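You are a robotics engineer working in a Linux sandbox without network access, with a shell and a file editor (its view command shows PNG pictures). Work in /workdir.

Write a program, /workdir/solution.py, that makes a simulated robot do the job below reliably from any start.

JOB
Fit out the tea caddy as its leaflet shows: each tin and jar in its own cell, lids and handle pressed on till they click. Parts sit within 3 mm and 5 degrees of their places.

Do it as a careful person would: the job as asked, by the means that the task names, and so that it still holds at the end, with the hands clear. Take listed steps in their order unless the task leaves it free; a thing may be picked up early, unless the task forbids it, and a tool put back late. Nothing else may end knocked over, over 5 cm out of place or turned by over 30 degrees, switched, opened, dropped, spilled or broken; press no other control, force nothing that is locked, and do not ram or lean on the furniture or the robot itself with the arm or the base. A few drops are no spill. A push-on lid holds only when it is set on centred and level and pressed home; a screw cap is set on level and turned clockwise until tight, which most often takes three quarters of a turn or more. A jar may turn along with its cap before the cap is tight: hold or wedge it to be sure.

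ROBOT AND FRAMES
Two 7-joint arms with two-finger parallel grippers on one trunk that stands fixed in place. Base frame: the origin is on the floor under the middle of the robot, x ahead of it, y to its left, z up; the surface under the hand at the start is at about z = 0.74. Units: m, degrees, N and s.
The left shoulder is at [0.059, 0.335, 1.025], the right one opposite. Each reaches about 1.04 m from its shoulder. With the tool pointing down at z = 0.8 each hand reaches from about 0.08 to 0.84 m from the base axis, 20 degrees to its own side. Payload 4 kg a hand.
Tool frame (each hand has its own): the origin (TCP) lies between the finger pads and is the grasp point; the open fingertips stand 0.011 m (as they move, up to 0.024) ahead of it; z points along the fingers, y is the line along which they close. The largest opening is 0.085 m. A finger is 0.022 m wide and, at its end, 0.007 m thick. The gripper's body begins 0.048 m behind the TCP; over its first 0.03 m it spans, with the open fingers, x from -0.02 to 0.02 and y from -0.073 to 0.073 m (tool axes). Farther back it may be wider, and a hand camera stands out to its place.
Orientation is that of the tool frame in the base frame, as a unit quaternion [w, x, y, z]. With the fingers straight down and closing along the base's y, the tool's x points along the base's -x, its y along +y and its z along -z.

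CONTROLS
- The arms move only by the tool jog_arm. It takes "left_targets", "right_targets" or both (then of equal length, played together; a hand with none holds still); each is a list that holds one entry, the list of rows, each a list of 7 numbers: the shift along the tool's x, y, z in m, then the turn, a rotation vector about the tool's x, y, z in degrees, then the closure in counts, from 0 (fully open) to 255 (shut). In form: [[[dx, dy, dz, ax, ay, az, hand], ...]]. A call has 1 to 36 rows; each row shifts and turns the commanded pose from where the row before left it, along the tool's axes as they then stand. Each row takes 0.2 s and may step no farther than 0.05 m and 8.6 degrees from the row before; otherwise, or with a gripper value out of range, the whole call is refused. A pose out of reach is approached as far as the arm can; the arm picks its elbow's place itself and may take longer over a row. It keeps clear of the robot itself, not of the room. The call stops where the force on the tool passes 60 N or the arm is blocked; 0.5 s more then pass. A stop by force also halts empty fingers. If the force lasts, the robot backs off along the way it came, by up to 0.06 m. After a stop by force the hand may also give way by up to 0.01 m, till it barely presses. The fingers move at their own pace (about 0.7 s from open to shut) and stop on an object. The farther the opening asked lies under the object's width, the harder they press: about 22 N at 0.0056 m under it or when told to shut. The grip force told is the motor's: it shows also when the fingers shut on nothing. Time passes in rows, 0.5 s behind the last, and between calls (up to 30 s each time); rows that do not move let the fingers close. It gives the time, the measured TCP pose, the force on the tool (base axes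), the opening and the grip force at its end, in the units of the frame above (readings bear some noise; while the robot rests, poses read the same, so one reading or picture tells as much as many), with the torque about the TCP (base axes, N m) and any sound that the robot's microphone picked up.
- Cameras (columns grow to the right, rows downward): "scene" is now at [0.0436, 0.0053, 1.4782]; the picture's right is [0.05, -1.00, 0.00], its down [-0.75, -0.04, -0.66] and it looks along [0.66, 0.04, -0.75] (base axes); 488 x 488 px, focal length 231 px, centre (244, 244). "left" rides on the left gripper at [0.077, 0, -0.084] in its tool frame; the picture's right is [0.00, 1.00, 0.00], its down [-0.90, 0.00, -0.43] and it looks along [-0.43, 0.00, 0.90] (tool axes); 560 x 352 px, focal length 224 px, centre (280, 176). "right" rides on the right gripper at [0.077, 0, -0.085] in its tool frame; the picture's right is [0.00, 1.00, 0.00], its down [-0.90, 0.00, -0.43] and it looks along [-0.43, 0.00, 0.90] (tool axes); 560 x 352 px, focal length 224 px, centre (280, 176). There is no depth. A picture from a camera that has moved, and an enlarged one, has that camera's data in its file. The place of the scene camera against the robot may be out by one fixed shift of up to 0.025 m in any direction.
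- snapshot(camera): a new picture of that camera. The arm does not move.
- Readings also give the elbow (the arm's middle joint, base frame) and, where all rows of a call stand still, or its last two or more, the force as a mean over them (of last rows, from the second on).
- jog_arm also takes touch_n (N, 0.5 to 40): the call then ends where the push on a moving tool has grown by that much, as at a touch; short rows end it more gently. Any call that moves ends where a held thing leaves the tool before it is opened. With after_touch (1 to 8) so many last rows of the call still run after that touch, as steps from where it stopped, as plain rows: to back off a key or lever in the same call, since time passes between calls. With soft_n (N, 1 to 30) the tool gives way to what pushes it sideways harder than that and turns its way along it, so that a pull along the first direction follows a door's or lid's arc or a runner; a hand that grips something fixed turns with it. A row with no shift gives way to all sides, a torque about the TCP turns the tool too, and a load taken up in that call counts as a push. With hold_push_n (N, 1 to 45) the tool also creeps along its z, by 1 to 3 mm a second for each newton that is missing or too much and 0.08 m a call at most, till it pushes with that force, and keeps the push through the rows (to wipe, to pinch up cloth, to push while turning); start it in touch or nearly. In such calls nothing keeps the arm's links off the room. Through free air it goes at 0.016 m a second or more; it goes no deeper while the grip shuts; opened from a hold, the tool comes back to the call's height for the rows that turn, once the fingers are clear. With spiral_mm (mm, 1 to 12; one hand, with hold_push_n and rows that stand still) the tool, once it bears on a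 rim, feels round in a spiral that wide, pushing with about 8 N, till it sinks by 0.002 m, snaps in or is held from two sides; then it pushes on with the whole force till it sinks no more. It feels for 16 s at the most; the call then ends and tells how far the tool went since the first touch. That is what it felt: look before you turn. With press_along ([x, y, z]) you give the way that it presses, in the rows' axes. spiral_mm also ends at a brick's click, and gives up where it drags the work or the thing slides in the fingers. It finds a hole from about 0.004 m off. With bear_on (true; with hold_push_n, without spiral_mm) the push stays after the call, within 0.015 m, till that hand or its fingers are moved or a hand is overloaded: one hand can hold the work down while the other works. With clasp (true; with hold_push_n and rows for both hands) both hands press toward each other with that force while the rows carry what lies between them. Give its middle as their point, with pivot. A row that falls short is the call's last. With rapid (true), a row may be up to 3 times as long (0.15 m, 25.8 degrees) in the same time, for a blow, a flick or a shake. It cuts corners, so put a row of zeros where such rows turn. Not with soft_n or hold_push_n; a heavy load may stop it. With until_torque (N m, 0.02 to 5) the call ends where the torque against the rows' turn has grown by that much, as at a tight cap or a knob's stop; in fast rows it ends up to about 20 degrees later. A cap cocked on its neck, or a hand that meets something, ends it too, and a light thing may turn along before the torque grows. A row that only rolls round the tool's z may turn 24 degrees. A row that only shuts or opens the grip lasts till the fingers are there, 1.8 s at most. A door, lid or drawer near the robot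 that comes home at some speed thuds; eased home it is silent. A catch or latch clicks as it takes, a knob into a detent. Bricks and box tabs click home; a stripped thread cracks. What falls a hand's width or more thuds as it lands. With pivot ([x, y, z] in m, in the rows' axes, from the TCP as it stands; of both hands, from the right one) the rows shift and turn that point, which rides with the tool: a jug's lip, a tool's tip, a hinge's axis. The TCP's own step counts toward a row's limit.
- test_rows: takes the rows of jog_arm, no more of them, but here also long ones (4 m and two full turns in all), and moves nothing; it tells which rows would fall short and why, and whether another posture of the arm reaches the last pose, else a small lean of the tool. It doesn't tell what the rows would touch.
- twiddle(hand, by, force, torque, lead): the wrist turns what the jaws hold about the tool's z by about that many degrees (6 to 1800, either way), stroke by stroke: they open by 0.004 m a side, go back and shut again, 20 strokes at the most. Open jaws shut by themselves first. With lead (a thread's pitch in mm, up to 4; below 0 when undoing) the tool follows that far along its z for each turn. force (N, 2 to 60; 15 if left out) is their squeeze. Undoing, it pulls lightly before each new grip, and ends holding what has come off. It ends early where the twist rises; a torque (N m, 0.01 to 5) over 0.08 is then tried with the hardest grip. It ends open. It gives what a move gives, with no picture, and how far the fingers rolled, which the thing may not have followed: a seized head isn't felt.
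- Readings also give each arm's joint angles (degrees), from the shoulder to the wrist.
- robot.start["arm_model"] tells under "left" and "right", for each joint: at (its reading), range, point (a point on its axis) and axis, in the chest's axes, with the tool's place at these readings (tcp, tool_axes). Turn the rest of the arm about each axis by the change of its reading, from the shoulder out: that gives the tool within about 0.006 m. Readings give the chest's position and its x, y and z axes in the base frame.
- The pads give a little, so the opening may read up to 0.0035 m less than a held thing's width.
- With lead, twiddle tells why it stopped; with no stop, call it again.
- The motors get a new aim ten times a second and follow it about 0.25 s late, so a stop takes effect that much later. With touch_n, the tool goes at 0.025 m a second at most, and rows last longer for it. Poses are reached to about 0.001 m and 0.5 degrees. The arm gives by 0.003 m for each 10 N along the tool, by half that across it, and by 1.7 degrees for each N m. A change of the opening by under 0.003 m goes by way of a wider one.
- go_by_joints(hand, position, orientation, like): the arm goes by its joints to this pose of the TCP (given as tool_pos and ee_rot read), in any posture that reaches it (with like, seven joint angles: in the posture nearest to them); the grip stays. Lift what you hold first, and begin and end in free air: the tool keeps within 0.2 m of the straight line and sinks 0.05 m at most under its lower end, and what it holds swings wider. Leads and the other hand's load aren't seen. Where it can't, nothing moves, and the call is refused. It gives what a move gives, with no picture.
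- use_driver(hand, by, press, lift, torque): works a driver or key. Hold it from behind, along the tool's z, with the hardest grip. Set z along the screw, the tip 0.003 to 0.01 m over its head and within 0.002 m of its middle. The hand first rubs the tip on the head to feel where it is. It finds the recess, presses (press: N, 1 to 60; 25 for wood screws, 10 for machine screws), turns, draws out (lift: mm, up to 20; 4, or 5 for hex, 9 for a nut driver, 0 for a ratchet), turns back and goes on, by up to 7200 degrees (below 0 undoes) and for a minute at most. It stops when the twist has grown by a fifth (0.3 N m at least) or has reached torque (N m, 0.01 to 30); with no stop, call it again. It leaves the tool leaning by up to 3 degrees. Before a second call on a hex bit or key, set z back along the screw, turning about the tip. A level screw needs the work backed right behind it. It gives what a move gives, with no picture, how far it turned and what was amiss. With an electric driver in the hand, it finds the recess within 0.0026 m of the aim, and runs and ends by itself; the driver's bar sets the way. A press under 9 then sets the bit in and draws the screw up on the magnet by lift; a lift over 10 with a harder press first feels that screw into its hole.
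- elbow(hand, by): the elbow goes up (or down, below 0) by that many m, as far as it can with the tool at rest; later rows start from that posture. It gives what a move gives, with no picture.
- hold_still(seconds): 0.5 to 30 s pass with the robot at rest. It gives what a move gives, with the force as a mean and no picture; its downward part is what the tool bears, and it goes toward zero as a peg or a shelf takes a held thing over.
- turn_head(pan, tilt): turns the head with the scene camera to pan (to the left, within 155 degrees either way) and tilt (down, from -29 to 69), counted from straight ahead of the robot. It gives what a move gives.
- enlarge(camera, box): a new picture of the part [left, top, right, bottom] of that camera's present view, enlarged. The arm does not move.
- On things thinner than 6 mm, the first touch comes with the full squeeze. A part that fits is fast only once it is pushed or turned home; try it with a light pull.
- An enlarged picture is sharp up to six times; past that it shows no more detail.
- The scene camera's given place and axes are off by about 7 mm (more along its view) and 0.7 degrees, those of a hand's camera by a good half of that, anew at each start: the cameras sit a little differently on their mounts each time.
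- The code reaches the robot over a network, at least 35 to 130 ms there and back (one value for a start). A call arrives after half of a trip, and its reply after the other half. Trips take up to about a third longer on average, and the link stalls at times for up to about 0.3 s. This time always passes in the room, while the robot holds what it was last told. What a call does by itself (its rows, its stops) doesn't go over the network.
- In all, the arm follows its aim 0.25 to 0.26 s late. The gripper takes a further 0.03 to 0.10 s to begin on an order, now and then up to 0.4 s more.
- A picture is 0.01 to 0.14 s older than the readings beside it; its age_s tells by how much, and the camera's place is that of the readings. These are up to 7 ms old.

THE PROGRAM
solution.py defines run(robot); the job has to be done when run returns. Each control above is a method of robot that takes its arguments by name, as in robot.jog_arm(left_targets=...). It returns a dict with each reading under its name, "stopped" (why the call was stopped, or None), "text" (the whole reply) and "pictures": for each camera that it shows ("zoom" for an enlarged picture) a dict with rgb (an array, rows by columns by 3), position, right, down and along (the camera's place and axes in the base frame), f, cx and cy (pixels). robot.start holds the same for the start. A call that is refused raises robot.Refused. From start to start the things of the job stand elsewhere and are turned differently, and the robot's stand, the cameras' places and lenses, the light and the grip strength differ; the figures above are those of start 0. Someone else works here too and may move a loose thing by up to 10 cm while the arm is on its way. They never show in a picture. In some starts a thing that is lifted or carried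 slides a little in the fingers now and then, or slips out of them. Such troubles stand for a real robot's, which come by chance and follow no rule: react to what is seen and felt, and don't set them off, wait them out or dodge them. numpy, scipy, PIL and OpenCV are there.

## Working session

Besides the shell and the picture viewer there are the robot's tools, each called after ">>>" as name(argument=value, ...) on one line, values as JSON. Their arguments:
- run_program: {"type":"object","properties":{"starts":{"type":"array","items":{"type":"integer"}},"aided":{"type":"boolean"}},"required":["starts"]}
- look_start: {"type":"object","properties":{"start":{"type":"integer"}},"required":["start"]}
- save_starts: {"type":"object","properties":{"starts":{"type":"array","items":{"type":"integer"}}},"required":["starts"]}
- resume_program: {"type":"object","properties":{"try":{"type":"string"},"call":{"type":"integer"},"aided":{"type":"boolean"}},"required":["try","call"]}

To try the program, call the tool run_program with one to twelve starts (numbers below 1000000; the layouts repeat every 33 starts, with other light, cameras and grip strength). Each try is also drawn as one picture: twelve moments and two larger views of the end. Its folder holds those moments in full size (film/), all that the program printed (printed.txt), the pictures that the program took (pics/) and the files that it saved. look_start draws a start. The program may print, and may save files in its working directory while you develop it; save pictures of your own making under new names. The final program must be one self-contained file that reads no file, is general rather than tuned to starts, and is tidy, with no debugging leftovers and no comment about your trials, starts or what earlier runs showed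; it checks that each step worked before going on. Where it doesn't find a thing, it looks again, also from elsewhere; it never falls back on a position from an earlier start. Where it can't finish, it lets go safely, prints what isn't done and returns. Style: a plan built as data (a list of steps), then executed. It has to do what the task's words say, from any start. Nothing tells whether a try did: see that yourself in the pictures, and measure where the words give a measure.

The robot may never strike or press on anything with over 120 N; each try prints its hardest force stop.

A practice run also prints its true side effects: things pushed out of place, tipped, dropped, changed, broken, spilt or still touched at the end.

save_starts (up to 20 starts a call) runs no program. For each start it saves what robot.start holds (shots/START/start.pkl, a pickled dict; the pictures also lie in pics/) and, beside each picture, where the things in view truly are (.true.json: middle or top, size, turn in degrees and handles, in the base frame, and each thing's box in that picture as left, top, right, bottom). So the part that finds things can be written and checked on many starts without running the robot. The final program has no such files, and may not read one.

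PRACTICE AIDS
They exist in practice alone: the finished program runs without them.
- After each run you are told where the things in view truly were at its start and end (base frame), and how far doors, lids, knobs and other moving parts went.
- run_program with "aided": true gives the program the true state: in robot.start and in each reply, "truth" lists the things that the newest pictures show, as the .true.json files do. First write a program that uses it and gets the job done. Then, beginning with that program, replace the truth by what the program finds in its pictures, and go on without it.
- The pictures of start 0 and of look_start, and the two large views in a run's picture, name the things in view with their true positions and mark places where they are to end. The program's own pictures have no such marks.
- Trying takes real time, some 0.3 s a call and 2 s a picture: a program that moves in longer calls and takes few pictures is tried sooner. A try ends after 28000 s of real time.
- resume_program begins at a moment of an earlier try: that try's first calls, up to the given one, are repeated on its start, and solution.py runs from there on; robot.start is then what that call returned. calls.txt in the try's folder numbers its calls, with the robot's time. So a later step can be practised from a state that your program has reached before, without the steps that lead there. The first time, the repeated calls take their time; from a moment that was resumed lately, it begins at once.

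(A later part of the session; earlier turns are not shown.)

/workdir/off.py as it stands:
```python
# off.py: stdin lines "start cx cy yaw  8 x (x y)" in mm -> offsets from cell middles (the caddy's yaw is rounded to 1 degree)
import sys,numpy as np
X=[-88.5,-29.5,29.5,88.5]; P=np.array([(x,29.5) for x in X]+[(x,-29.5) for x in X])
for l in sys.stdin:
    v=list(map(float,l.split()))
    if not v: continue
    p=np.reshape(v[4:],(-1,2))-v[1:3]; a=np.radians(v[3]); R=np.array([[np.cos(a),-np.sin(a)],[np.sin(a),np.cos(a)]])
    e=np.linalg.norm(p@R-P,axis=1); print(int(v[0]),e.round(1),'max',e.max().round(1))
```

>>> run_program(starts=[147,148,149,150,151,152,153,154,155,156])

```text
start 147: the program ran to its end; ended at 796 s after 659 calls; force stops 0; side effects: none; picture: runs/032_start147/film.png
truly, at the start (base frame, m): tea caddy middle [0.647, 0.101, 0.761], turned -92.0 degrees; short divider middle [0.605, 0.47, 0.766], turned 0.0 degrees; short divider middle [0.605, 0.41, 0.766], turned 0.0 degrees; short divider middle [0.605, 0.35, 0.766], turned 0.0 degrees; long divider middle [0.699, 0.41, 0.766], turned -90.0 degrees; black tea tin middle [0.648, -0.327, 0.787], turned 64.0 degrees; green tea tin middle [0.431, -0.102, 0.782], turned -14.0 degrees; mint tea tin middle [0.522, -0.42, 0.782], turned 0.0 degrees; lemon tea tin middle [0.72, -0.184, 0.787], turned -90.0 degrees; coffee jar middle [0.359, -0.239, 0.776], turned 64.0 degrees; cocoa jar middle [0.667, -0.106, 0.781], turned 52.0 degrees; sugar jar middle [0.473, 0.034, 0.776], turned -176.0 degrees; honey jar middle [0.64, -0.256, 0.781], turned -90.0 degrees; tin lid middle [0.826, -0.168, 0.748], turned 145.0 degrees; tin lid middle [0.566, -0.15, 0.753],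 turned 74.0 degrees; tin lid middle [0.725, -0.299, 0.753], turned -179.0 degrees
truly, at the end (base frame, m): tea caddy middle [0.647, 0.101, 0.761], turned -92.0 degrees; short divider middle [0.646, 0.042, 0.77], turned -2.0 degrees; short divider middle [0.648, 0.101, 0.77], turned -1.0 degrees; short divider middle [0.649, 0.16, 0.77], turned -2.0 degrees; long divider middle [0.648, 0.1, 0.77], turned -92.0 degrees; black tea tin middle [0.679, 0.19, 0.792], turned 152.0 degrees; green tea tin middle [0.677, 0.128, 0.792], turned -44.0 degrees; mint tea tin middle [0.675, 0.07, 0.792], turned 16.0 degrees; lemon tea tin middle [0.674, 0.011, 0.792], turned -44.0 degrees; coffee jar middle [0.62, 0.19, 0.786], turned 107.0 degrees; cocoa jar middle [0.618, 0.13, 0.786], turned 35.0 degrees; sugar jar middle [0.617, 0.073, 0.786], turned 167.0 degrees; honey jar middle [0.615, 0.013, 0.786], turned 28.0 degrees; tin lid middle [0.677, 0.128, 0.83], turned 161.0 degrees; tin lid middle [0.679, 0.19, 0.83], turned 57.0 degrees; tin lid middle [0.674, 0.011, 0.83], turned -108.0 degrees
the mint tea does not sit well and is set in again
The caddy is fitted out.

start 148: the program ran to its end; ended at 852 s after 704 calls; force stops 0; side effects: none; picture: runs/032_start148/film.png
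truly, at the start (base frame, m): tea caddy middle [0.567, 0.132, 0.761], turned -179.0 degrees; short divider middle [0.605, 0.47, 0.766], turned 0.0 degrees; short divider middle [0.605, 0.41, 0.766], turned 0.0 degrees; short divider middle [0.605, 0.35, 0.766], turned 0.0 degrees; long divider middle [0.699, 0.41, 0.766], turned -90.0 degrees; black tea tin middle [0.409, -0.171, 0.782], turned -15.0 degrees; green tea tin middle [0.74, -0.408, 0.782], turned 165.0 degrees; mint tea tin middle [0.386, -0.364, 0.782], turned 10.0 degrees; lemon tea tin middle [0.877, -0.283, 0.782], turned -99.0 degrees; coffee jar middle [0.587, -0.316, 0.781], turned 7.0 degrees; cocoa jar middle [0.64, -0.126, 0.781], turned 127.0 degrees; sugar jar middle [0.683, -0.021, 0.776], turned -111.0 degrees; honey jar middle [0.531, -0.43, 0.776], turned -65.0 degrees; tin lid middle [0.82, -0.177, 0.748], turned -162.0 degrees; tin lid middle [0.673, -0.254, 0.753], turned -144.0 degrees; tin lid middle [0.582, 0.01, 0.748], turned 147.0 degrees
truly, at the end (base frame, m): tea caddy middle [0.567, 0.132, 0.761], turned -179.0 degrees; short divider middle [0.508, 0.131, 0.77], turned -89.0 degrees; short divider middle [0.567, 0.131, 0.77], turned -89.0 degrees; short divider middle [0.626, 0.132, 0.77], turned -90.0 degrees; long divider middle [0.566, 0.131, 0.77], turned 1.0 degrees; black tea tin middle [0.655, 0.103, 0.792], turned 31.0 degrees; green tea tin middle [0.596, 0.102, 0.792], turned -177.0 degrees; mint tea tin middle [0.539, 0.101, 0.792], turned 13.0 degrees; lemon tea tin middle [0.479, 0.102, 0.792], turned -100.0 degrees; coffee jar middle [0.655, 0.163, 0.786], turned -10.0 degrees; cocoa jar middle [0.596, 0.162, 0.786], turned 111.0 degrees; sugar jar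 middle [0.537, 0.162, 0.786], turned -125.0 degrees; honey jar middle [0.478, 0.16, 0.786], turned -4.0 degrees; tin lid middle [0.479, 0.102, 0.83], turned 168.0 degrees; tin lid middle [0.539, 0.101, 0.83], turned -142.0 degrees; tin lid middle [0.655, 0.103, 0.83], turned -137.0 degrees
mint tea: the mint tea is not as it was
the mint tea does not sit well and is set in again
the lemon tea does not sit well and is set in again
The caddy is fitted out.

start 149: the program ran to its end; ended at 604 s after 493 calls; force stops 0; side effects: none; picture: runs/032_start149/film.png
truly, at the start (base frame, m): tea caddy middle [0.58, 0.095, 0.761], turned -90.0 degrees; short divider middle [0.605, 0.47, 0.766], turned 0.0 degrees; short divider middle [0.605, 0.41, 0.766], turned 0.0 degrees; short divider middle [0.605, 0.35, 0.766], turned 0.0 degrees; long divider middle [0.699, 0.41, 0.766], turned -90.0 degrees; black tea tin middle [0.72, -0.256, 0.787], turned -90.0 degrees; green tea tin middle [0.569, -0.25, 0.787], turned -71.0 degrees; mint tea tin middle [0.842, -0.179, 0.782], turned 32.0 degrees; lemon tea tin middle [0.707, 0.176, 0.782], turned -77.0 degrees; coffee jar middle [0.463, -0.354, 0.776], turned 150.0 degrees; cocoa jar middle [0.551, -0.155, 0.781], turned 10.0 degrees; sugar jar middle [0.674, -0.16, 0.781], turned 79.0 degrees; honey jar middle [0.441, -0.098, 0.776], turned -160.0 degrees; tin lid middle [0.452, -0.27, 0.748], turned 72.0 degrees; tin lid middle [0.681, -0.436, 0.748], turned 98.0 degrees; tin lid middle [0.599, -0.414, 0.748], turned -80.0 degrees
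truly, at the end (base frame, m): tea caddy middle [0.58, 0.095, 0.761], turned -90.0 degrees; short divider middle [0.58, 0.095, 0.77], turned 0.0 degrees; short divider middle [0.58, 0.036, 0.77], turned 0.0 degrees; short divider middle [0.58, 0.155, 0.77], turned 0.0 degrees; long divider middle [0.58, 0.095, 0.77], turned -90.0 degrees; black tea tin middle [0.608, 0.183, 0.792], turned -59.0 degrees; green tea tin middle [0.609, 0.125, 0.792], turned -71.0 degrees; mint tea tin middle [0.799, -0.156, 0.769], turned 57.0 degrees; lemon tea tin middle [0.707, 0.176, 0.782], turned -77.0 degrees; coffee jar middle [0.463, -0.354, 0.776], turned 150.0 degrees; cocoa jar middle [0.551, -0.155, 0.781], turned 10.0 degrees; sugar jar middle [0.648, -0.251, 0.781], turned 79.0 degrees; honey jar middle [0.441, -0.098, 0.776], turned -160.0 degrees; tin lid middle [0.452, -0.27, 0.748], turned 72.0 degrees; tin lid middle [0.681, -0.436, 0.748], turned 98.0 degrees; tin lid middle [0.599, -0.414, 0.748], turned -80.0 degrees
short divider: the short divider slipped out of the hand
short divider: the short divider slipped out of the hand
short divider: the short divider slipped out of the hand
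mint tea: the mint tea slipped out of the hand
mint tea: no grip on the mint tea is free
mint tea: no grip on the mint tea is free
mint tea: no grip on the mint tea is free
mint tea: no grip on the mint tea is free
mint tea: no grip on the mint tea is free
mint tea: no grip on the mint tea is free
mint tea: no grip on the mint tea is free
Not done: mint tea, lemon tea, lid on the black tea, lid on the green tea, lid on the mint tea, lid on the lemon tea, coffee, cocoa, sugar, honey, handle

start 150: the program ran to its end; ended at 816 s after 669 calls; force stops 0; side effects: none; picture: runs/032_start150/film.png
truly, at the start (base frame, m): tea caddy middle [0.557, 0.044, 0.761], turned -87.0 degrees; short divider middle [0.605, 0.42, 0.766], turned 0.0 degrees; short divider middle [0.605, 0.36, 0.766], turned 0.0 degrees; short divider middle [0.605, 0.3, 0.766], turned 0.0 degrees; long divider middle [0.699, 0.36, 0.766], turned -90.0 degrees; black tea tin middle [0.846, -0.336, 0.782], turned -68.0 degrees; green tea tin middle [0.702, -0.045, 0.782], turned 70.0 degrees; mint tea tin middle [0.639, -0.216, 0.787], turned 166.0 degrees; lemon tea tin middle [0.827, -0.427, 0.782], turned 54.0 degrees; coffee jar middle [0.574, -0.378, 0.781], turned -176.0 degrees; cocoa jar middle [0.881, -0.221, 0.776], turned 13.0 degrees; sugar jar middle [0.355, -0.433, 0.776], turned -4.0 degrees; honey jar middle [0.623, -0.314, 0.781], turned 176.0 degrees; tin lid middle [0.459, -0.152, 0.748], turned 78.0 degrees; tin lid middle [0.559, -0.173, 0.753], turned -168.0 degrees; tin lid middle [0.536, -0.496, 0.748], turned 110.0 degrees
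truly, at the end (base frame, m): tea caddy middle [0.557, 0.044, 0.761], turned -87.0 degrees; short divider middle [0.56, -0.015, 0.77], turned 3.0 degrees; short divider middle [0.557, 0.044, 0.77], turned 3.0 degrees; short divider middle [0.554, 0.103, 0.77], turned 3.0 degrees; long divider middle [0.556, 0.044, 0.77], turned -87.0 degrees; black tea tin middle [0.58, 0.134, 0.792], turned 24.0 degrees; green tea tin middle [0.584, 0.075, 0.792], turned 86.0 degrees; mint tea tin middle [0.587, 0.017, 0.792], turned -133.0 degrees; lemon tea tin middle [0.59, -0.044, 0.792], turned 117.0 degrees; coffee jar middle [0.521, 0.131, 0.786], turned -158.0 degrees; cocoa jar middle [0.524, 0.072, 0.786], turned -70.0 degrees; sugar jar middle [0.529, 0.012, 0.786], turned 148.0 degrees; honey jar middle [0.532, -0.046, 0.786], turned -47.0 degrees; tin lid middle [0.584, 0.075, 0.83], turned 37.0 degrees; tin lid middle [0.58, 0.134, 0.83], turned 164.0 degrees; tin lid middle [0.59, -0.044, 0.83], turned 173.0 degrees
green tea: the green tea slipped out of the hand
the cocoa does not sit well and is set in again
The caddy is fitted out.

start 151: the program ran to its end; ended at 957 s after 758 calls; force stops 0; side effects: none; picture: runs/032_start151/film.png
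truly, at the start (base frame, m): tea caddy middle [0.569, 0.094, 0.761], turned -10.0 degrees; short divider middle [0.605, 0.42, 0.766], turned 0.0 degrees; short divider middle [0.605, 0.36, 0.766], turned 0.0 degrees; short divider middle [0.605, 0.3, 0.766], turned 0.0 degrees; long divider middle [0.699, 0.36, 0.766], turned -90.0 degrees; black tea tin middle [0.437, -0.218, 0.782], turned -59.0 degrees; green tea tin middle [0.583, -0.151, 0.787], turned -126.0 degrees; mint tea tin middle [0.823, -0.237, 0.782], turned -27.0 degrees; lemon tea tin middle [0.925, -0.296, 0.782], turned -167.0 degrees; coffee jar middle [0.81, -0.465, 0.776], turned -48.0 degrees; cocoa jar middle [0.64, -0.234, 0.781], turned -90.0 degrees; sugar jar middle [0.683, -0.053, 0.776], turned -37.0 degrees; honey jar middle [0.537, -0.478, 0.776], turned 103.0 degrees; tin lid middle [0.362, -0.322, 0.748], turned 110.0 degrees; tin lid middle [0.437, -0.352, 0.748], turned -2.0 degrees; tin lid middle [0.656, -0.483, 0.748], turned 4.0 degrees
truly, at the end (base frame, m): tea caddy middle [0.569, 0.094, 0.761], turned -10.0 degrees; short divider middle [0.627, 0.084, 0.77], turned -100.0 degrees; short divider middle [0.569, 0.094, 0.77], turned -100.0 degrees; short divider middle [0.51, 0.105, 0.77], turned -100.0 degrees; long divider middle [0.568, 0.094, 0.77], turned -10.0 degrees; black tea tin middle [0.486, 0.138, 0.792], turned -26.0 degrees; green tea tin middle [0.545, 0.128, 0.792], turned -134.0 degrees; mint tea tin middle [0.603, 0.118, 0.792], turned -37.0 degrees; lemon tea tin middle [0.659, 0.107, 0.792], turned -161.0 degrees; coffee jar middle [0.476, 0.08, 0.786], turned 31.0 degrees; cocoa jar middle [0.534, 0.07, 0.786], turned -160.0 degrees; sugar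 jar middle [0.593, 0.06, 0.786], turned -122.0 degrees; honey jar middle [0.65, 0.05, 0.786], turned 108.0 degrees; tin lid middle [0.486, 0.138, 0.83], turned -173.0 degrees; tin lid middle [0.603, 0.118, 0.83], turned 153.0 degrees; tin lid middle [0.659, 0.107, 0.83], turned 68.0 degrees
long divider: the fingers did not close on the long divider
the black tea does not sit well and is set in again
the black tea does not sit well and is set in again
The caddy is fitted out.

start 152: the program ran to its end; ended at 929 s after 777 calls; force stops 0; side effects: none; picture: runs/032_start152/film.png
truly, at the start (base frame, m): tea caddy middle [0.565, 0.107, 0.761], turned -162.0 degrees; short divider middle [0.605, 0.47, 0.766], turned 0.0 degrees; short divider middle [0.605, 0.41, 0.766], turned 0.0 degrees; short divider middle [0.605, 0.35, 0.766], turned 0.0 degrees; long divider middle [0.699, 0.41, 0.766], turned -90.0 degrees; black tea tin middle [0.789, -0.417, 0.782], turned -56.0 degrees; green tea tin middle [0.411, -0.05, 0.782], turned 175.0 degrees; mint tea tin middle [0.798, -0.25, 0.782], turned -121.0 degrees; lemon tea tin middle [0.723, -0.127, 0.787], turned -85.0 degrees; coffee jar middle [0.666, -0.329, 0.781], turned -157.0 degrees; cocoa jar middle [0.69, -0.04, 0.776], turned 177.0 degrees; sugar jar middle [0.64, -0.112, 0.781], turned -90.0 degrees; honey jar middle [0.665, -0.204, 0.781], turned 129.0 degrees; tin lid middle [0.557, -0.125, 0.753], turned 165.0 degrees; tin lid middle [0.444, -0.363, 0.748], turned -63.0 degrees; tin lid middle [0.56, -0.256, 0.753], turned 90.0 degrees
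truly, at the end (base frame, m): tea caddy middle [0.565, 0.107, 0.761], turned -162.0 degrees; short divider middle [0.509, 0.088, 0.77], turned -72.0 degrees; short divider middle [0.565, 0.107, 0.77], turned -72.0 degrees; short divider middle [0.621, 0.125, 0.77], turned -72.0 degrees; long divider middle [0.565, 0.106, 0.77], turned 18.0 degrees; black tea tin middle [0.658, 0.106, 0.792], turned -24.0 degrees; green tea tin middle [0.602, 0.088, 0.792], turned -139.0 degrees; mint tea tin middle [0.544, 0.069, 0.792], turned -105.0 degrees; lemon tea tin middle [0.49, 0.051, 0.792], turned -69.0 degrees; coffee jar middle [0.64, 0.162, 0.786], turned 161.0 degrees; cocoa jar middle [0.584, 0.144, 0.786], turned -180.0 degrees; sugar jar middle [0.528, 0.125, 0.786], turned -130.0 degrees; honey jar middle [0.47, 0.107, 0.786], turned 178.0 degrees; tin lid middle [0.658, 0.106, 0.83], turned 153.0 degrees; tin lid middle [0.544, 0.069, 0.83], turned -76.0 degrees; tin lid middle [0.602, 0.088, 0.83], turned 93.0 degrees
the black tea does not sit well and is set in again
the green tea does not sit well and is set in again
the green tea does not sit well and is set in again
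the lemon tea does not sit well and is set in again
the sugar does not sit well and is set in again
The caddy is fitted out.

start 153: the program ran to its end; ended at 853 s after 664 calls; force stops 0; side effects: none; picture: runs/032_start153/film.png
truly, at the start (base frame, m): tea caddy middle [0.514, 0.121, 0.761], turned -11.0 degrees; short divider middle [0.605, 0.47, 0.766], turned 0.0 degrees; short divider middle [0.605, 0.41, 0.766], turned 0.0 degrees; short divider middle [0.605, 0.35, 0.766], turned 0.0 degrees; long divider middle [0.699, 0.41, 0.766], turned -90.0 degrees; black tea tin middle [0.597, -0.329, 0.787], turned -40.0 degrees; green tea tin middle [0.72, -0.112, 0.787], turned -90.0 degrees; mint tea tin middle [0.863, -0.19, 0.782], turned -64.0 degrees; lemon tea tin middle [0.555, -0.141, 0.787], turned -98.0 degrees; coffee jar middle [0.629, -0.424, 0.776], turned -146.0 degrees; cocoa jar middle [0.37, -0.324, 0.776], turned 157.0 degrees; sugar jar middle [0.826, -0.287, 0.776], turned 129.0 degrees; honey jar middle [0.827, -0.416, 0.776], turned -90.0 degrees; tin lid middle [0.459, -0.109, 0.748], turned -70.0 degrees; tin lid middle [0.638, -0.102, 0.753], turned 142.0 degrees; tin lid middle [0.641, -0.206, 0.753], turned -126.0 degrees
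truly, at the end (base frame, m): tea caddy middle [0.514, 0.121, 0.761], turned -11.0 degrees; short divider middle [0.572, 0.109, 0.77], turned -101.0 degrees; short divider middle [0.514, 0.121, 0.77], turned -101.0 degrees; short divider middle [0.456, 0.132, 0.77], turned -101.0 degrees; long divider middle [0.514, 0.121, 0.77], turned -11.0 degrees; black tea tin middle [0.433, 0.168, 0.792], turned 11.0 degrees; green tea tin middle [0.491, 0.156, 0.792], turned -86.0 degrees; mint tea tin middle [0.549, 0.143, 0.792], turned -90.0 degrees; lemon tea tin middle [0.607, 0.133, 0.792], turned -80.0 degrees; coffee jar middle [0.422, 0.109, 0.786], turned -67.0 degrees; cocoa jar middle [0.479, 0.097, 0.786], turned -110.0 degrees; sugar jar middle [0.538, 0.087, 0.786], turned 162.0 degrees; honey jar middle [0.596, 0.075, 0.786], turned 18.0 degrees; tin lid middle [0.433, 0.168, 0.83], turned -34.0 degrees; tin lid middle [0.491, 0.156, 0.83], turned 86.0 degrees; tin lid middle [0.549, 0.143, 0.83], turned -107.0 degrees
lid on the green tea: the lid is not as it was
The caddy is fitted out.

start 154: the program ran to its end; ended at 879 s after 707 calls; force stops 0; side effects: none; picture: runs/032_start154/film.png
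truly, at the start (base frame, m): tea caddy middle [0.659, 0.051, 0.761], turned -85.0 degrees; short divider middle [0.605, 0.42, 0.766], turned 0.0 degrees; short divider middle [0.605, 0.36, 0.766], turned 0.0 degrees; short divider middle [0.605, 0.3, 0.766], turned 0.0 degrees; long divider middle [0.699, 0.36, 0.766], turned -90.0 degrees; black tea tin middle [0.839, -0.304, 0.782], turned 107.0 degrees; green tea tin middle [0.683, -0.277, 0.787], turned -56.0 degrees; mint tea tin middle [0.599, -0.307, 0.787], turned 25.0 degrees; lemon tea tin middle [0.838, -0.386, 0.782], turned -21.0 degrees; coffee jar middle [0.622, -0.48, 0.776], turned 22.0 degrees; cocoa jar middle [0.343, -0.283, 0.776], turned -136.0 degrees; sugar jar middle [0.702, -0.19, 0.781], turned -163.0 degrees; honey jar middle [0.776, -0.475, 0.776], turned -55.0 degrees; tin lid middle [0.56, -0.162, 0.753], turned 90.0 degrees; tin lid middle [0.495, -0.024, 0.748], turned -87.0 degrees; tin lid middle [0.445, -0.31, 0.748], turned 105.0 degrees
truly, at the end (base frame, m): tea caddy middle [0.659, 0.051, 0.761], turned -85.0 degrees; short divider middle [0.665, -0.007, 0.77], turned 5.0 degrees; short divider middle [0.66, 0.051, 0.77], turned 5.0 degrees; short divider middle [0.655, 0.11, 0.77], turned 5.0 degrees; long divider middle [0.66, 0.051, 0.77], turned -85.0 degrees; black tea tin middle [0.683, 0.142, 0.792], turned 173.0 degrees; green tea tin middle [0.686, 0.083, 0.792], turned 24.0 degrees; mint tea tin middle [0.69, 0.024, 0.792], turned 55.0 degrees; lemon tea tin middle [0.695, -0.034, 0.792], turned 29.0 degrees; coffee jar middle [0.622, 0.137, 0.786], turned 99.0 degrees; cocoa jar middle [0.628, 0.078, 0.786], turned -28.0 degrees; sugar jar middle [0.633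, 0.019, 0.786], turned -38.0 degrees; honey jar middle [0.637, -0.038, 0.786], turned -81.0 degrees; tin lid middle [0.686, 0.083, 0.83], turned 154.0 degrees; tin lid middle [0.683, 0.142, 0.83], turned -86.0 degrees; tin lid middle [0.695, -0.034, 0.83], turned 109.0 degrees
the black tea does not sit well and is set in again
the black tea does not sit well and is set in again
The caddy is fitted out.

start 155: the program ran to its end; ended at 838 s after 696 calls; force stops 0; side effects: none; picture: runs/032_start155/film.png
truly, at the start (base frame, m): tea caddy middle [0.609, 0.095, 0.761], turned -100.0 degrees; short divider middle [0.605, 0.47, 0.766], turned 0.0 degrees; short divider middle [0.605, 0.41, 0.766], turned 0.0 degrees; short divider middle [0.605, 0.35, 0.766], turned 0.0 degrees; long divider middle [0.699, 0.41, 0.766], turned -90.0 degrees; black tea tin middle [0.602, -0.427, 0.782], turned -73.0 degrees; green tea tin middle [0.452, 0.005, 0.782], turned 80.0 degrees; mint tea tin middle [0.716, -0.286, 0.787], turned 66.0 degrees; lemon tea tin middle [0.836, -0.33, 0.782], turned 27.0 degrees; coffee jar middle [0.704, -0.191, 0.781], turned 60.0 degrees; cocoa jar middle [0.5, -0.388, 0.776], turned 67.0 degrees; sugar jar middle [0.415, -0.109, 0.776], turned -18.0 degrees; honey jar middle [0.38, -0.228, 0.776], turned 71.0 degrees; tin lid middle [0.59, -0.102, 0.753], turned -100.0 degrees; tin lid middle [0.62, -0.191, 0.753], turned 178.0 degrees; tin lid middle [0.56, -0.256, 0.753], turned 90.0 degrees
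truly, at the end (base frame, m): tea caddy middle [0.608, 0.095, 0.761], turned -100.0 degrees; short divider middle [0.599, 0.036, 0.77], turned -10.0 degrees; short divider middle [0.608, 0.094, 0.77], turned -10.0 degrees; short divider middle [0.618, 0.153, 0.77], turned -10.0 degrees; long divider middle [0.609, 0.095, 0.77], turned -100.0 degrees; black tea tin middle [0.652, 0.178, 0.792], turned -70.0 degrees; green tea tin middle [0.642, 0.118, 0.792], turned 39.0 degrees; mint tea tin middle [0.633, 0.061, 0.792], turned 130.0 degrees; lemon tea tin middle [0.623, 0.002, 0.792], turned 112.0 degrees; coffee jar middle [0.595, 0.187, 0.786], turned 65.0 degrees; cocoa jar middle [0.584, 0.128, 0.786], turned 43.0 degrees; sugar jar middle [0.574, 0.07, 0.786], turned 62.0 degrees; honey jar middle [0.564, 0.012, 0.786], turned 77.0 degrees; tin lid middle [0.652, 0.178, 0.83], turned -68.0 degrees; tin lid middle [0.642, 0.118, 0.83], turned -120.0 degrees; tin lid middle [0.633, 0.061, 0.83], turned 156.0 degrees
the mint tea does not sit well and is set in again
the lemon tea does not sit well and is set in again
The caddy is fitted out.

start 156: the program ran to its end; ended at 852 s after 703 calls; force stops 0; side effects: none; picture: runs/032_start156/film.png
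truly, at the start (base frame, m): tea caddy middle [0.58, 0.095, 0.761], turned -90.0 degrees; short divider middle [0.605, 0.47, 0.766], turned 0.0 degrees; short divider middle [0.605, 0.41, 0.766], turned 0.0 degrees; short divider middle [0.605, 0.35, 0.766], turned 0.0 degrees; long divider middle [0.699, 0.41, 0.766], turned -90.0 degrees; black tea tin middle [0.828, -0.328, 0.782], turned -49.0 degrees; green tea tin middle [0.806, -0.172, 0.782], turned 42.0 degrees; mint tea tin middle [0.458, -0.23, 0.782], turned -45.0 degrees; lemon tea tin middle [0.406, -0.066, 0.782], turned 166.0 degrees; coffee jar middle [0.699, -0.405, 0.776], turned 29.0 degrees; cocoa jar middle [0.706, -0.146, 0.781], turned 149.0 degrees; sugar jar middle [0.715, -0.014, 0.776], turned 79.0 degrees; honey jar middle [0.711, -0.315, 0.781], turned -163.0 degrees; tin lid middle [0.45, 0.092, 0.748], turned -14.0 degrees; tin lid middle [0.709, 0.089, 0.748], turned -159.0 degrees; tin lid middle [0.606, -0.253, 0.753], turned -177.0 degrees
truly, at the end (base frame, m): tea caddy middle [0.58, 0.095, 0.761], turned -90.0 degrees; short divider middle [0.58, 0.036, 0.77], turned 0.0 degrees; short divider middle [0.58, 0.094, 0.77], turned 0.0 degrees; short divider middle [0.58, 0.154, 0.77], turned 0.0 degrees; long divider middle [0.58, 0.095, 0.77], turned -90.0 degrees; black tea tin middle [0.61, 0.185, 0.792], turned -11.0 degrees; green tea tin middle [0.608, 0.125, 0.792], turned 93.0 degrees; mint tea tin middle [0.61, 0.065, 0.792], turned -61.0 degrees; lemon tea tin middle [0.609, 0.006, 0.792], turned 152.0 degrees; coffee jar middle [0.55, 0.183, 0.786], turned 75.0 degrees; cocoa jar middle [0.55, 0.123, 0.786], turned -47.0 degrees; sugar jar middle [0.55, 0.066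, 0.786], turned 66.0 degrees; honey jar middle [0.55, 0.007, 0.786], turned -28.0 degrees; tin lid middle [0.608, 0.125, 0.83], turned -45.0 degrees; tin lid middle [0.61, 0.185, 0.83], turned 171.0 degrees; tin lid middle [0.61, 0.065, 0.83], turned -104.0 degrees
cocoa: the cocoa slipped out of the hand
The caddy is fitted out.
```

```bash
cd /workdir && python off.py <<'E'
147 647 101 -92 679 190 677 128 675 70 674 11 620 190 618 130 617 73 615 13
148 567 132 -179 655 103 596 102 539 101 479 102 655 163 596 162 537 162 478 160
150 557 44 -87 580 134 584 75 587 17 590 -44 521 131 524 72 529 12 532 -46
151 569 94 -10 486 138 545 128 603 118 659 107 476 80 534 70 593 60 650 50
152 565 107 -162 658 106 602 88 544 69 490 51 640 162 584 144 528 125 470 107
153 514 121 -11 433 168 491 156 549 143 607 133 422 109 479 97 538 87 596 75
154 659 51 -85 683 142 686 83 690 24 695 -34 622 137 628 78 633 19 637 -38
155 608 95 -100 652 178 642 118 633 61 623 2 595 187 584 128 574 70 564 12
156 580 95 -90 610 185 608 125 610 65 609 6 550 183 550 123 550 66 550 7
E
tail -130 runs/032_start149/calls.txt | cut -c1-150
```

```text
147 [1.7 1.5 0.7 0.8 0.8 1.6 0.7 0.8] max 1.7
148 [1.5 1.4 1.4 1.  0.  0.  1.  0. ] max 1.5
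150 [1.8 0.9 1.4 1.6 1.9 2.  1.  0.2] max 2.0
151 [1.1 0.2 0.2 2.4 0.8 0.8 0.2 1.1] max 2.4
152 [0.4 0.2 2.2 0.6 0.4 0.2 1.  1.9] max 2.2
153 [1.2 0.5 1.4 0.5 0.5 0.8 0.9 0.8] max 1.4
154 [2.3 0.2 1.  1.3 0.4 1.  0.8 1.8] max 2.3
155 [1.1 0.9 1.1 1.5 0.7 1.2 1.1 1.1] max 1.5
156 [1.6 1.6 0.7 0.7 0.7 1.6 0.7 0.7] max 1.6
364 458.8 s jog_arm
365 459.6 s jog_arm
366 459.6 s enlarge
367 460.5 s jog_arm
368 462.7 s jog_arm
369 463.4 s jog_arm
370 465.1 s jog_arm
371 466.7 s jog_arm
372 468.1 s jog_arm
373 468.9 s jog_arm
374 468.9 s test_rows
375 471.4 s jog_arm
376 472.2 s jog_arm
377 472.2 s enlarge
378 472.5 s enlarge
379 473.6 s jog_arm
380 474.4 s jog_arm
381 474.5 s enlarge
382 474.7 s enlarge
383 475.6 s jog_arm
384 476.4 s jog_arm
385 478.9 s jog_arm
386 482.6 s jog_arm
387 483.6 s jog_arm
388 485.4 s jog_arm
389 486.7 s jog_arm
390 487.5 s jog_arm
391 487.5 s enlarge
392 488.8 s jog_arm
393 488.9 s test_rows
394 492.0 s jog_arm
395 493.5 s jog_arm
396 493.6 s snapshot
397 494.7 s jog_arm
398 494.8 s enlarge
399 495.6 s jog_arm
400 497.8 s jog_arm
401 498.6 s jog_arm
402 500.2 s jog_arm
403 501.6 s jog_arm
404 504.1 s jog_arm
405 505.0 s jog_arm
406 505.8 s jog_arm
407 506.6 s jog_arm
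408 506.6 s test_rows
409 510.2 s jog_arm
410 510.2 s enlarge
411 510.3 s enlarge
412 510.4 s enlarge
413 510.4 s enlarge
414 510.5 s enlarge
415 510.6 s enlarge
416 520.2 s jog_arm
417 521.5 s jog_arm
418 526.0 s test_rows
419 529.3 s jog_arm
420 530.8 s jog_arm
421 530.8 s enlarge
422 530.9 s test_rows
423 534.0 s jog_arm
424 534.1 s enlarge
425 534.2 s test_rows
426 537.1 s jog_arm
427 537.2 s enlarge
428 546.8 s jog_arm
429 546.9 s test_rows
430 549.6 s jog_arm
431 549.7 s snapshot
432 550.9 s jog_arm
433 551.0 s enlarge
434 552.1 s jog_arm
435 554.2 s jog_arm
436 555.0 s jog_arm
437 556.6 s jog_arm
438 558.1 s jog_arm
439 559.5 s jog_arm
440 560.2 s jog_arm
441 561.4 s jog_arm
442 562.4 s jog_arm
443 562.4 s enlarge
444 562.7 s enlarge
445 562.8 s test_rows
446 566.2 s jog_arm
447 566.2 s enlarge
448 567.6 s jog_arm
449 568.4 s jog_arm
450 569.5 s jog_arm
451 570.6 s jog_arm
452 572.4 s jog_arm
453 573.1 s test_rows
454 576.6 s jog_arm
455 577.5 s jog_arm
456 577.6 s test_rows
457 580.3 s jog_arm
458 580.4 s enlarge
459 580.5 s enlarge
460 580.5 s enlarge
461 580.6 s enlarge
462 580.7 s enlarge
463 580.7 s enlarge
464 585.1 s enlarge
465 585.2 s enlarge
466 585.3 s enlarge
467 585.4 s enlarge
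468 585.4 s enlarge
469 585.5 s enlarge
470 589.8 s enlarge
471 589.9 s enlarge
472 590.0 s enlarge
473 590.0 s enlarge
474 590.1 s enlarge
475 590.2 s enlarge
476 594.4 s enlarge
477 594.5 s enlarge
478 594.5 s enlarge
479 594.6 s enlarge
480 594.6 s enlarge
481 594.7 s enlarge
482 598.8 s enlarge
483 598.9 s enlarge
484 598.9 s enlarge
485 599.0 s enlarge
486 599.0 s enlarge
487 599.1 s enlarge
488 603.2 s enlarge
489 603.3 s enlarge
490 603.3 s enlarge
491 603.4 s enlarge
492 603.5 s enlarge
493 603.6 s enlarge
```

View /workdir/runs/032_start149/film.png

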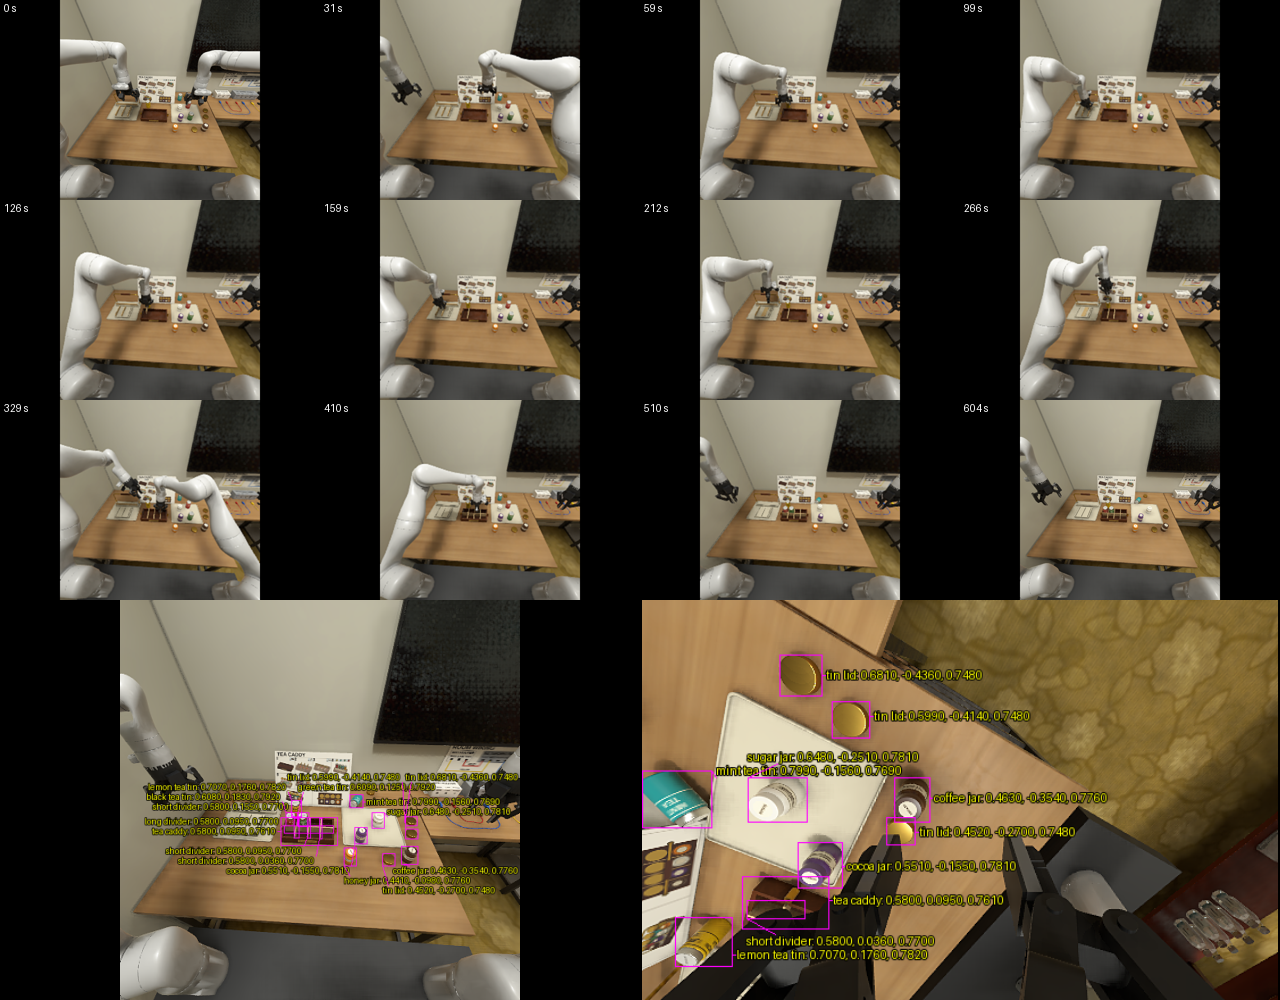

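```bash
cd /workdir && cat src/60_grasps.py
```

```text
# ---------------------------------------------------------------- choosing grasps

PAD_POINT = 0.006       # how far behind the fingertips a thing is meant to be pinched
# The long divider stands so near the handle that the hand has to come a little askew.
SKEWS = [(0, 0, 0)] + [(a * roll, 0, b * yaw) for roll, yaw in ((3, 2), (3, 4)) for a in (1, -1) for b in (1, -1)]
MEETING_PLACES = [(0.5, 0, 1.0), (0.6, 0, 1.0), (0.42, 0, 0.98)]


@dataclass
class Hold:
    """A way of having a part between the pads."""
    cost: float
    frame: np.ndarray       # the part's frame in the tool frame
    pinch: np.ndarray       # the point midway between the pads' contacts, in the part's frame
    width: float            # the opening that the gripper reads on it
    opening: float          # the opening with which the fingers come to it
    depth: float            # how far the fingertips reach past the pinch
    room: float = 0.002     # the least gap between the hand and what it is not to touch


@dataclass
class Handling:
    """How a kind of part is gripped and set in."""
    holds: list
    turns: range        # turns about its axis that leave it the same
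    entry: float        # how high over its seat it meets the opening
    force: float        # the push that seats it
    clicks: bool = False


@dataclass
class Grasp:
    cost: float
    arm: Arm
    hold: Hold
    tool: np.ndarray        # the tool's pose
    shifts: tuple = ()      # by which a picked thing is drawn out
    taker: object = None    # the grasp of the hand that takes the thing over


def holds(width, opening, height, pitches, rolls=(0,), places=(0,), depth=PAD_POINT, dislike=0):
    """Holds at a height and at places along the part, with leaning fingers. Height and depth may go by the pitch."""
    found = []
    for x, pitch, roll in itertools.product(places, pitches, rolls):
        z, past = (value(pitch) if callable(value) else value for value in (height, depth))
        tool = pose((x, 0, z), tool_axes(0, pitch, roll)) @ pose(UP * (past - finger_tip(width)))
        cost = dislike + 20 * abs(x) + min(abs(pitch) / 25, 3) ** 2 + 0.3 * (pitch < 0) + min(abs(roll) / 15, 3) ** 2
        found.append(Hold(cost, inv(tool), np.array([x, 0, z]), width, opening, past))
    return found


def tips_at(height):
    """The height of the pinch, for each pitch, at which the fingers' foremost corner is at that height."""
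    def pinch(pitch):
        cosine, sine = np.cos(np.radians(pitch)), np.sin(np.radians(pitch))
        return height + PAD_POINT * cosine + np.copysign(0.011 * sine, cosine)
    return pinch


def tips_under(drop):
    """The depth, for each pitch, at which the fingers' lowest corner is that far under the middle of a lying part."""
    return lambda pitch: (drop - 0.011 * abs(np.sin(np.radians(pitch)))) / np.cos(np.radians(pitch))


ROUND, HALF_TURN, SIDEWAYS = range(0, 360, 15), range(0, 360, 180), (90, -90)
LEANS = (0, 15, -15, 30, -30)
ASLANT = [side * roll for roll in range(62, 119, 7) for side in (1, -1)]
PITCHES = (0, 12, -12, 24, -24, 36, -36, 48)
STEEP = PITCHES + (-48, 60, -60, 72, -72)
LYING_BARREL = holds(0.0483, 0.066, 0.022, (90, -90, 110, -110), depth=0.008)

# Each kind's first holds are for a part that stands; the further ones are for one that has fallen.
SHORT_DIVIDER_HOLDS = (holds(0.0045, 0.022, tips_at(0.021), PITCHES)
                       + holds(0.0396, 0.054, 0.02, LEANS, SIDEWAYS, (-0.044, -0.032, 0.032, 0.044),
                               tips_under(0.0014)))
LONG_DIVIDER_HOLDS = (holds(0.0045, 0.018, tips_at(0.021), PITCHES + (52, 56, 62), places=(0, -0.0295, 0.0295))
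                      + holds(0.0045, 0.018, tips_at(0.024), LEANS, places=(-0.105, 0.105), dislike=20)
                      + holds(0.0396, 0.052, 0.02, LEANS + (45, 56), SIDEWAYS, (-0.08, -0.04, -0.02, 0.02, 0.04, 0.08),
                              tips_under(0.0014)))
LID_HOLDS = holds(0.0503, 0.065, tips_at(0.003), STEEP) + holds(0.0503, 0.065, tips_at(0.0122), (135, -135, 120, -120))
HANDLE_HOLDS = (holds(0.0196, 0.04, HANDLE_BAR, (0, 12, -12, 24, -24), (0, 10, -10, 20, -20), depth=0.01)
                + holds(0.0196, 0.04, HANDLE_BAR, LEANS, SIDEWAYS, (-0.032, 0.032), tips_under(0.007))
                + holds(0.0196, 0.03, HANDLE_BAR, (0,), ASLANT, (-0.032, 0.032), 0.0035, dislike=5))

HANDLING = {
    SHORT_DIVIDER: Handling(SHORT_DIVIDER_HOLDS, HALF_TURN, 0.032, 7),
    LONG_DIVIDER: Handling(LONG_DIVIDER_HOLDS, HALF_TURN, 0.04, 7),
    TIN: Handling(holds(0.0483, 0.063, tips_at(0.051), STEEP) + LYING_BARREL, ROUND, 0.04, 5),
    LIDDED_TIN: Handling(holds(0.0503, 0.065, tips_at(0.075), STEEP) + LYING_BARREL, ROUND, 0.04, 5),
    JAR: Handling(holds(0.0425, 0.057, tips_at(0.0575), STEEP) + LYING_BARREL, ROUND, 0.04, 5),
    LID: Handling(LID_HOLDS, ROUND, 0.011, 14, clicks=True),
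    HANDLE: Handling(HANDLE_HOLDS, HALF_TURN, HANDLE_PIN, 25, clicks=True),
}


def by_cost(choices):
    return sorted(choices, key=lambda choice: choice.cost)


def cheapest(grasps):
    return min(filter(None, grasps), key=lambda grasp: grasp.cost, default=None)


def backed(tool, length):
    return tool @ pose(-UP * length)


def nearest_turn(thing, frame, like):
    """The turn about its axis that leaves the thing the same and brings the frame nearest to `like`."""
    yaw = bearing((inv(frame) @ like)[:, 0])
    return 180 * round(yaw / 180) if thing.flat else yaw


def squared(thing, hold, frame):
    """The hold on a thing that was in that frame, as the flat pads force it to be when they close."""
    frame = frame @ upright((0, 0, 0), nearest_turn(thing, frame, hold.frame))
    if thing.kind in DIVIDERS:
        axis = frame[:3, np.abs(frame[1, :3]).argmax()]
        change = swing(axis, axis * (0, 1, 0))
    else:
        axis = frame[:3, 0 if thing.kind is HANDLE else 2]
        change = swing(axis, axis * (1, 0, 1))
    frame = pose(apply(frame, hold.pinch) * (1, 0, 1), turn(*change) @ frame[:3, :3]) @ pose(-hold.pinch)
    return replace(hold, frame=frame, room=0.0005)


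class Planner:
    """Picking, placing, relaying and passing each give the best grasp of that sort for an arm and a hold, or None."""

    def __init__(self, world):
        self.world, self.arms = world, world.rig.arms

    def judge(self, options, thing):
        """The cheapest of the options, each a grasp with the (solids, poses) that have to be free for it."""
        room, ground, best = self.world.solids(thing), self.world.ground(), None
        for grasp, needs in sorted(options, key=lambda option: option[0].cost):
            if best and grasp.cost > best.cost:
                break
            gap = 0.012
            for solids in (solids.moved(frame) for solids, frames in needs for frame in frames):
                gap = solids.gap(room, gap)
                if min(gap, solids.gap(ground, 0.003)) < grasp.hold.room:
                    break
            else:
                best = cheapest([best, replace(grasp, cost=grasp.cost + (0.012 - gap) ** 2 * 4e4)])
        return best

    def choose(self, thing, *uses):
        """The cheapest arm and hold for all the uses, each (method, frame). Gives the first use's grasp."""
        best = None
        for hold, arm in itertools.product(by_cost(HANDLING[thing.kind].holds), self.arms):
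            if best and hold.cost + 1 > best.cost:
                break
            grasps = list(itertools.takewhile(bool, (use(arm, thing, frame, hold) for use, frame in uses)))
            if len(grasps) == len(uses):
                best = cheapest([best, replace(grasps[0], cost=hold.cost + sum(grasp.cost for grasp in grasps))])
        return best

    def picking(self, arm, thing, frame, hold, slack=0):
        """Picking the thing up from the frame."""
        options, tight = [], thing.kind is LONG_DIVIDER
        for yaw, skew in itertools.product(HANDLING[thing.kind].turns, SKEWS if tight else SKEWS[:1]):
            pinch = hold.pinch * (np.cos(np.radians(yaw)), 0, 1)
            tool = frame @ pose(pinch, turn(*skew) @ turn(z=yaw)) @ pose(-hold.pinch) @ inv(hold.frame)
            cost = arm.strain(tool) + (norm(skew) / 3) ** 2 + (0 if thing.flat else (tool[2, 1] / 0.1) ** 2)
            aside = [(UP * 0.024, UP * 0.024 + side * tool[:3, 1], UP * 0.05 + 1.5 * side * tool[:3, 1])
                     for side in (-0.04, 0.04) if tight]
            way_in = [backed(tool, length) for length in (0, 0.02, 0.04)]
            for shifts in [(UP * 0.03, UP * 0.06)] + aside:
                way_out = [shifted(tool, shift) for shift in shifts]
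                if tool[2, 2] < -0.2 and all(arm.reaches(stop, slack) for stop in (tool, way_in[-1], way_out[-1])):
                    needs = [(gripper(hold.opening), way_in), (gripper(hold.width), way_out)]
                    options.append((Grasp(cost + len(shifts) / 2, arm, hold, tool, shifts), needs))
        return self.judge(options, thing)

    def placing(self, arm, thing, frame, hold, slack=0, turns=None):
        """Setting the thing down at the frame."""
        handling, options = HANDLING[thing.kind], []
        for yaw in turns or handling.turns:
            tool = frame @ upright((0, 0, 0), yaw) @ inv(hold.frame)
            way = [shifted(tool, UP * height) for height in (0, 0.015, 0.03, handling.entry + 0.02)]
            if tool[2, 2] < -0.2 and arm.reaches(way[0], slack) and arm.reaches(way[-1], slack):
                options.append((Grasp(arm.strain(tool), arm, hold, tool), [(gripper(hold.width + 0.007), way)]))
        return self.judge(options, thing)

    def free_spots(self, thing, near, stance=pose(), gap=0.02):
        """Free and level places for the thing in that stance, on the table or on the rack, the nearest first."""
        world, standing = self.world, stance[2, 2] > 0.9
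        room, yaws = world.solids(thing), [0] if standing and not thing.flat else range(0, 180, 30)
        points = grid(*world.table_corners(0.135), 0.04)
        frames = [upright((*point, world.floor(point)), yaw) @ stance for point in points for yaw in yaws]
        if standing and thing.kind is HANDLE:
            frames = [world.rack.frame]
        if standing and thing.kind is LONG_DIVIDER:
            frames += [world.rack.frame @ upright((0, y, RACK_TOP), yaw) for y in (0.115, 0.135) for yaw in (0, -9, 9)]
        for frame in sorted(frames, key=lambda frame: norm((frame[:3, 3] - near)[:2])):
            on_rack = standing and (thing.kind is HANDLE or frame[2, 3] > TABLE + RACK_TOP)
            if thing.kind.solids.moved(shifted(frame, UP * 0.042 * on_rack)).gap(room, gap) >= gap:
                yield frame

    def clearing(self, arm):
        """Setting the held thing down anywhere, upright or else as it may lie."""
        thing = arm.held
        for rotation, gap in itertools.product([turn()] + FALLEN[thing.kind], (0.075, 0.02)):
            for spot in itertools.islice(self.free_spots(thing, thing.middle, thing.kind.resting(rotation), gap), 60):
                if grasp := self.placing(arm, thing, spot, arm.hold):
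                    return grasp
        raise Trouble(f"there is no spot for the {thing.name}")

    def relaying(self, arm, thing, goal, hold):
        """Standing the thing on a spot from which it can be taken again for the goal."""
        if hold.frame[2, 2] > -0.2 or thing.kind is HANDLE:
            return None
        place, near, found = self.choose(thing, (self.placing, goal)), (2 * thing.middle + goal[:3, 3]) / 3, []
        for spot in itertools.islice(self.free_spots(thing, near), 150) if place else ():
            detour = 10 * norm((spot[:3, 3] - near)[:2])
            if found and (len(found) > 12 or detour + 2 > cheapest(found).cost):
                break
            down = self.placing(arm, thing, spot, hold)
            up = down and self.picking(place.arm, thing, spot, place.hold)
            if up:
                found.append(replace(down, cost=down.cost + up.cost + detour))
        return cheapest(found)

    def passing(self, arm, thing, goal, hold):
        """Holding the thing out to the other hand, which takes it in a hold that suits the goal."""
        handling, best = HANDLING[thing.kind], None
        for taken in by_cost(handling.holds):
            if best and taken.cost + 2 > best.cost:
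                break
            for yaw in handling.turns[::1 if thing.flat else 2] if self.placing(arm.other, thing, goal, taken) else ():
                taker = hold.frame @ upright((0, 0, 0), yaw) @ inv(taken.frame)
                ways = [backed(taker, length) for length in (0, 0.03, 0.06, 0.1)] + [pose(UP * 0.03) @ taker]
                gap = min(gripper(taken.opening).moved(frame).gap(gripper(hold.opening), 0.012) for frame in ways)
                if gap > 0.004:
                    grasp = Grasp(taken.cost + (0.012 - gap) * 400, arm.other, taken, taker)
                    best = cheapest([best, self.meeting(arm, thing, hold, grasp)])
        return best

    def meeting(self, arm, thing, hold, taker):
        """Where the hands meet, given the taker's pose in the giver's frame: each leans in from its own side."""
        between, apart = unit(UP + taker.tool[:3, 2]), unit(UP - taker.tool[:3, 2])
        axes = np.array([np.cross(between, apart) * arm.sign, apart * arm.sign, between])
        axes[0] *= np.linalg.det(axes)
        options, load = [], gripper(hold.width) + thing.kind.solids.moved(hold.frame)
        for place, yaw, lean_out in itertools.product(MEETING_PLACES, (0, -20, 20, -40, 40), (0, 20, -20)):
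            give = pose(place, turn(z=yaw) @ turn(y=-lean_out) @ FINGERS_DOWN @ axes)
            take = give @ taker.tool
            if all(arm.reaches(backed(give, way)) and arm.other.reaches(backed(take, way)) for way in (0, 0.1)):
                cost = taker.cost + arm.strain(give) + arm.other.strain(take) + (yaw / 40) ** 2
                grasp = Grasp(cost, arm, hold, give, taker=replace(taker, tool=take))
                options.append((grasp, [(load, [give]), (gripper(taker.hold.opening), [take])]))
        return self.judge(options, thing)
```

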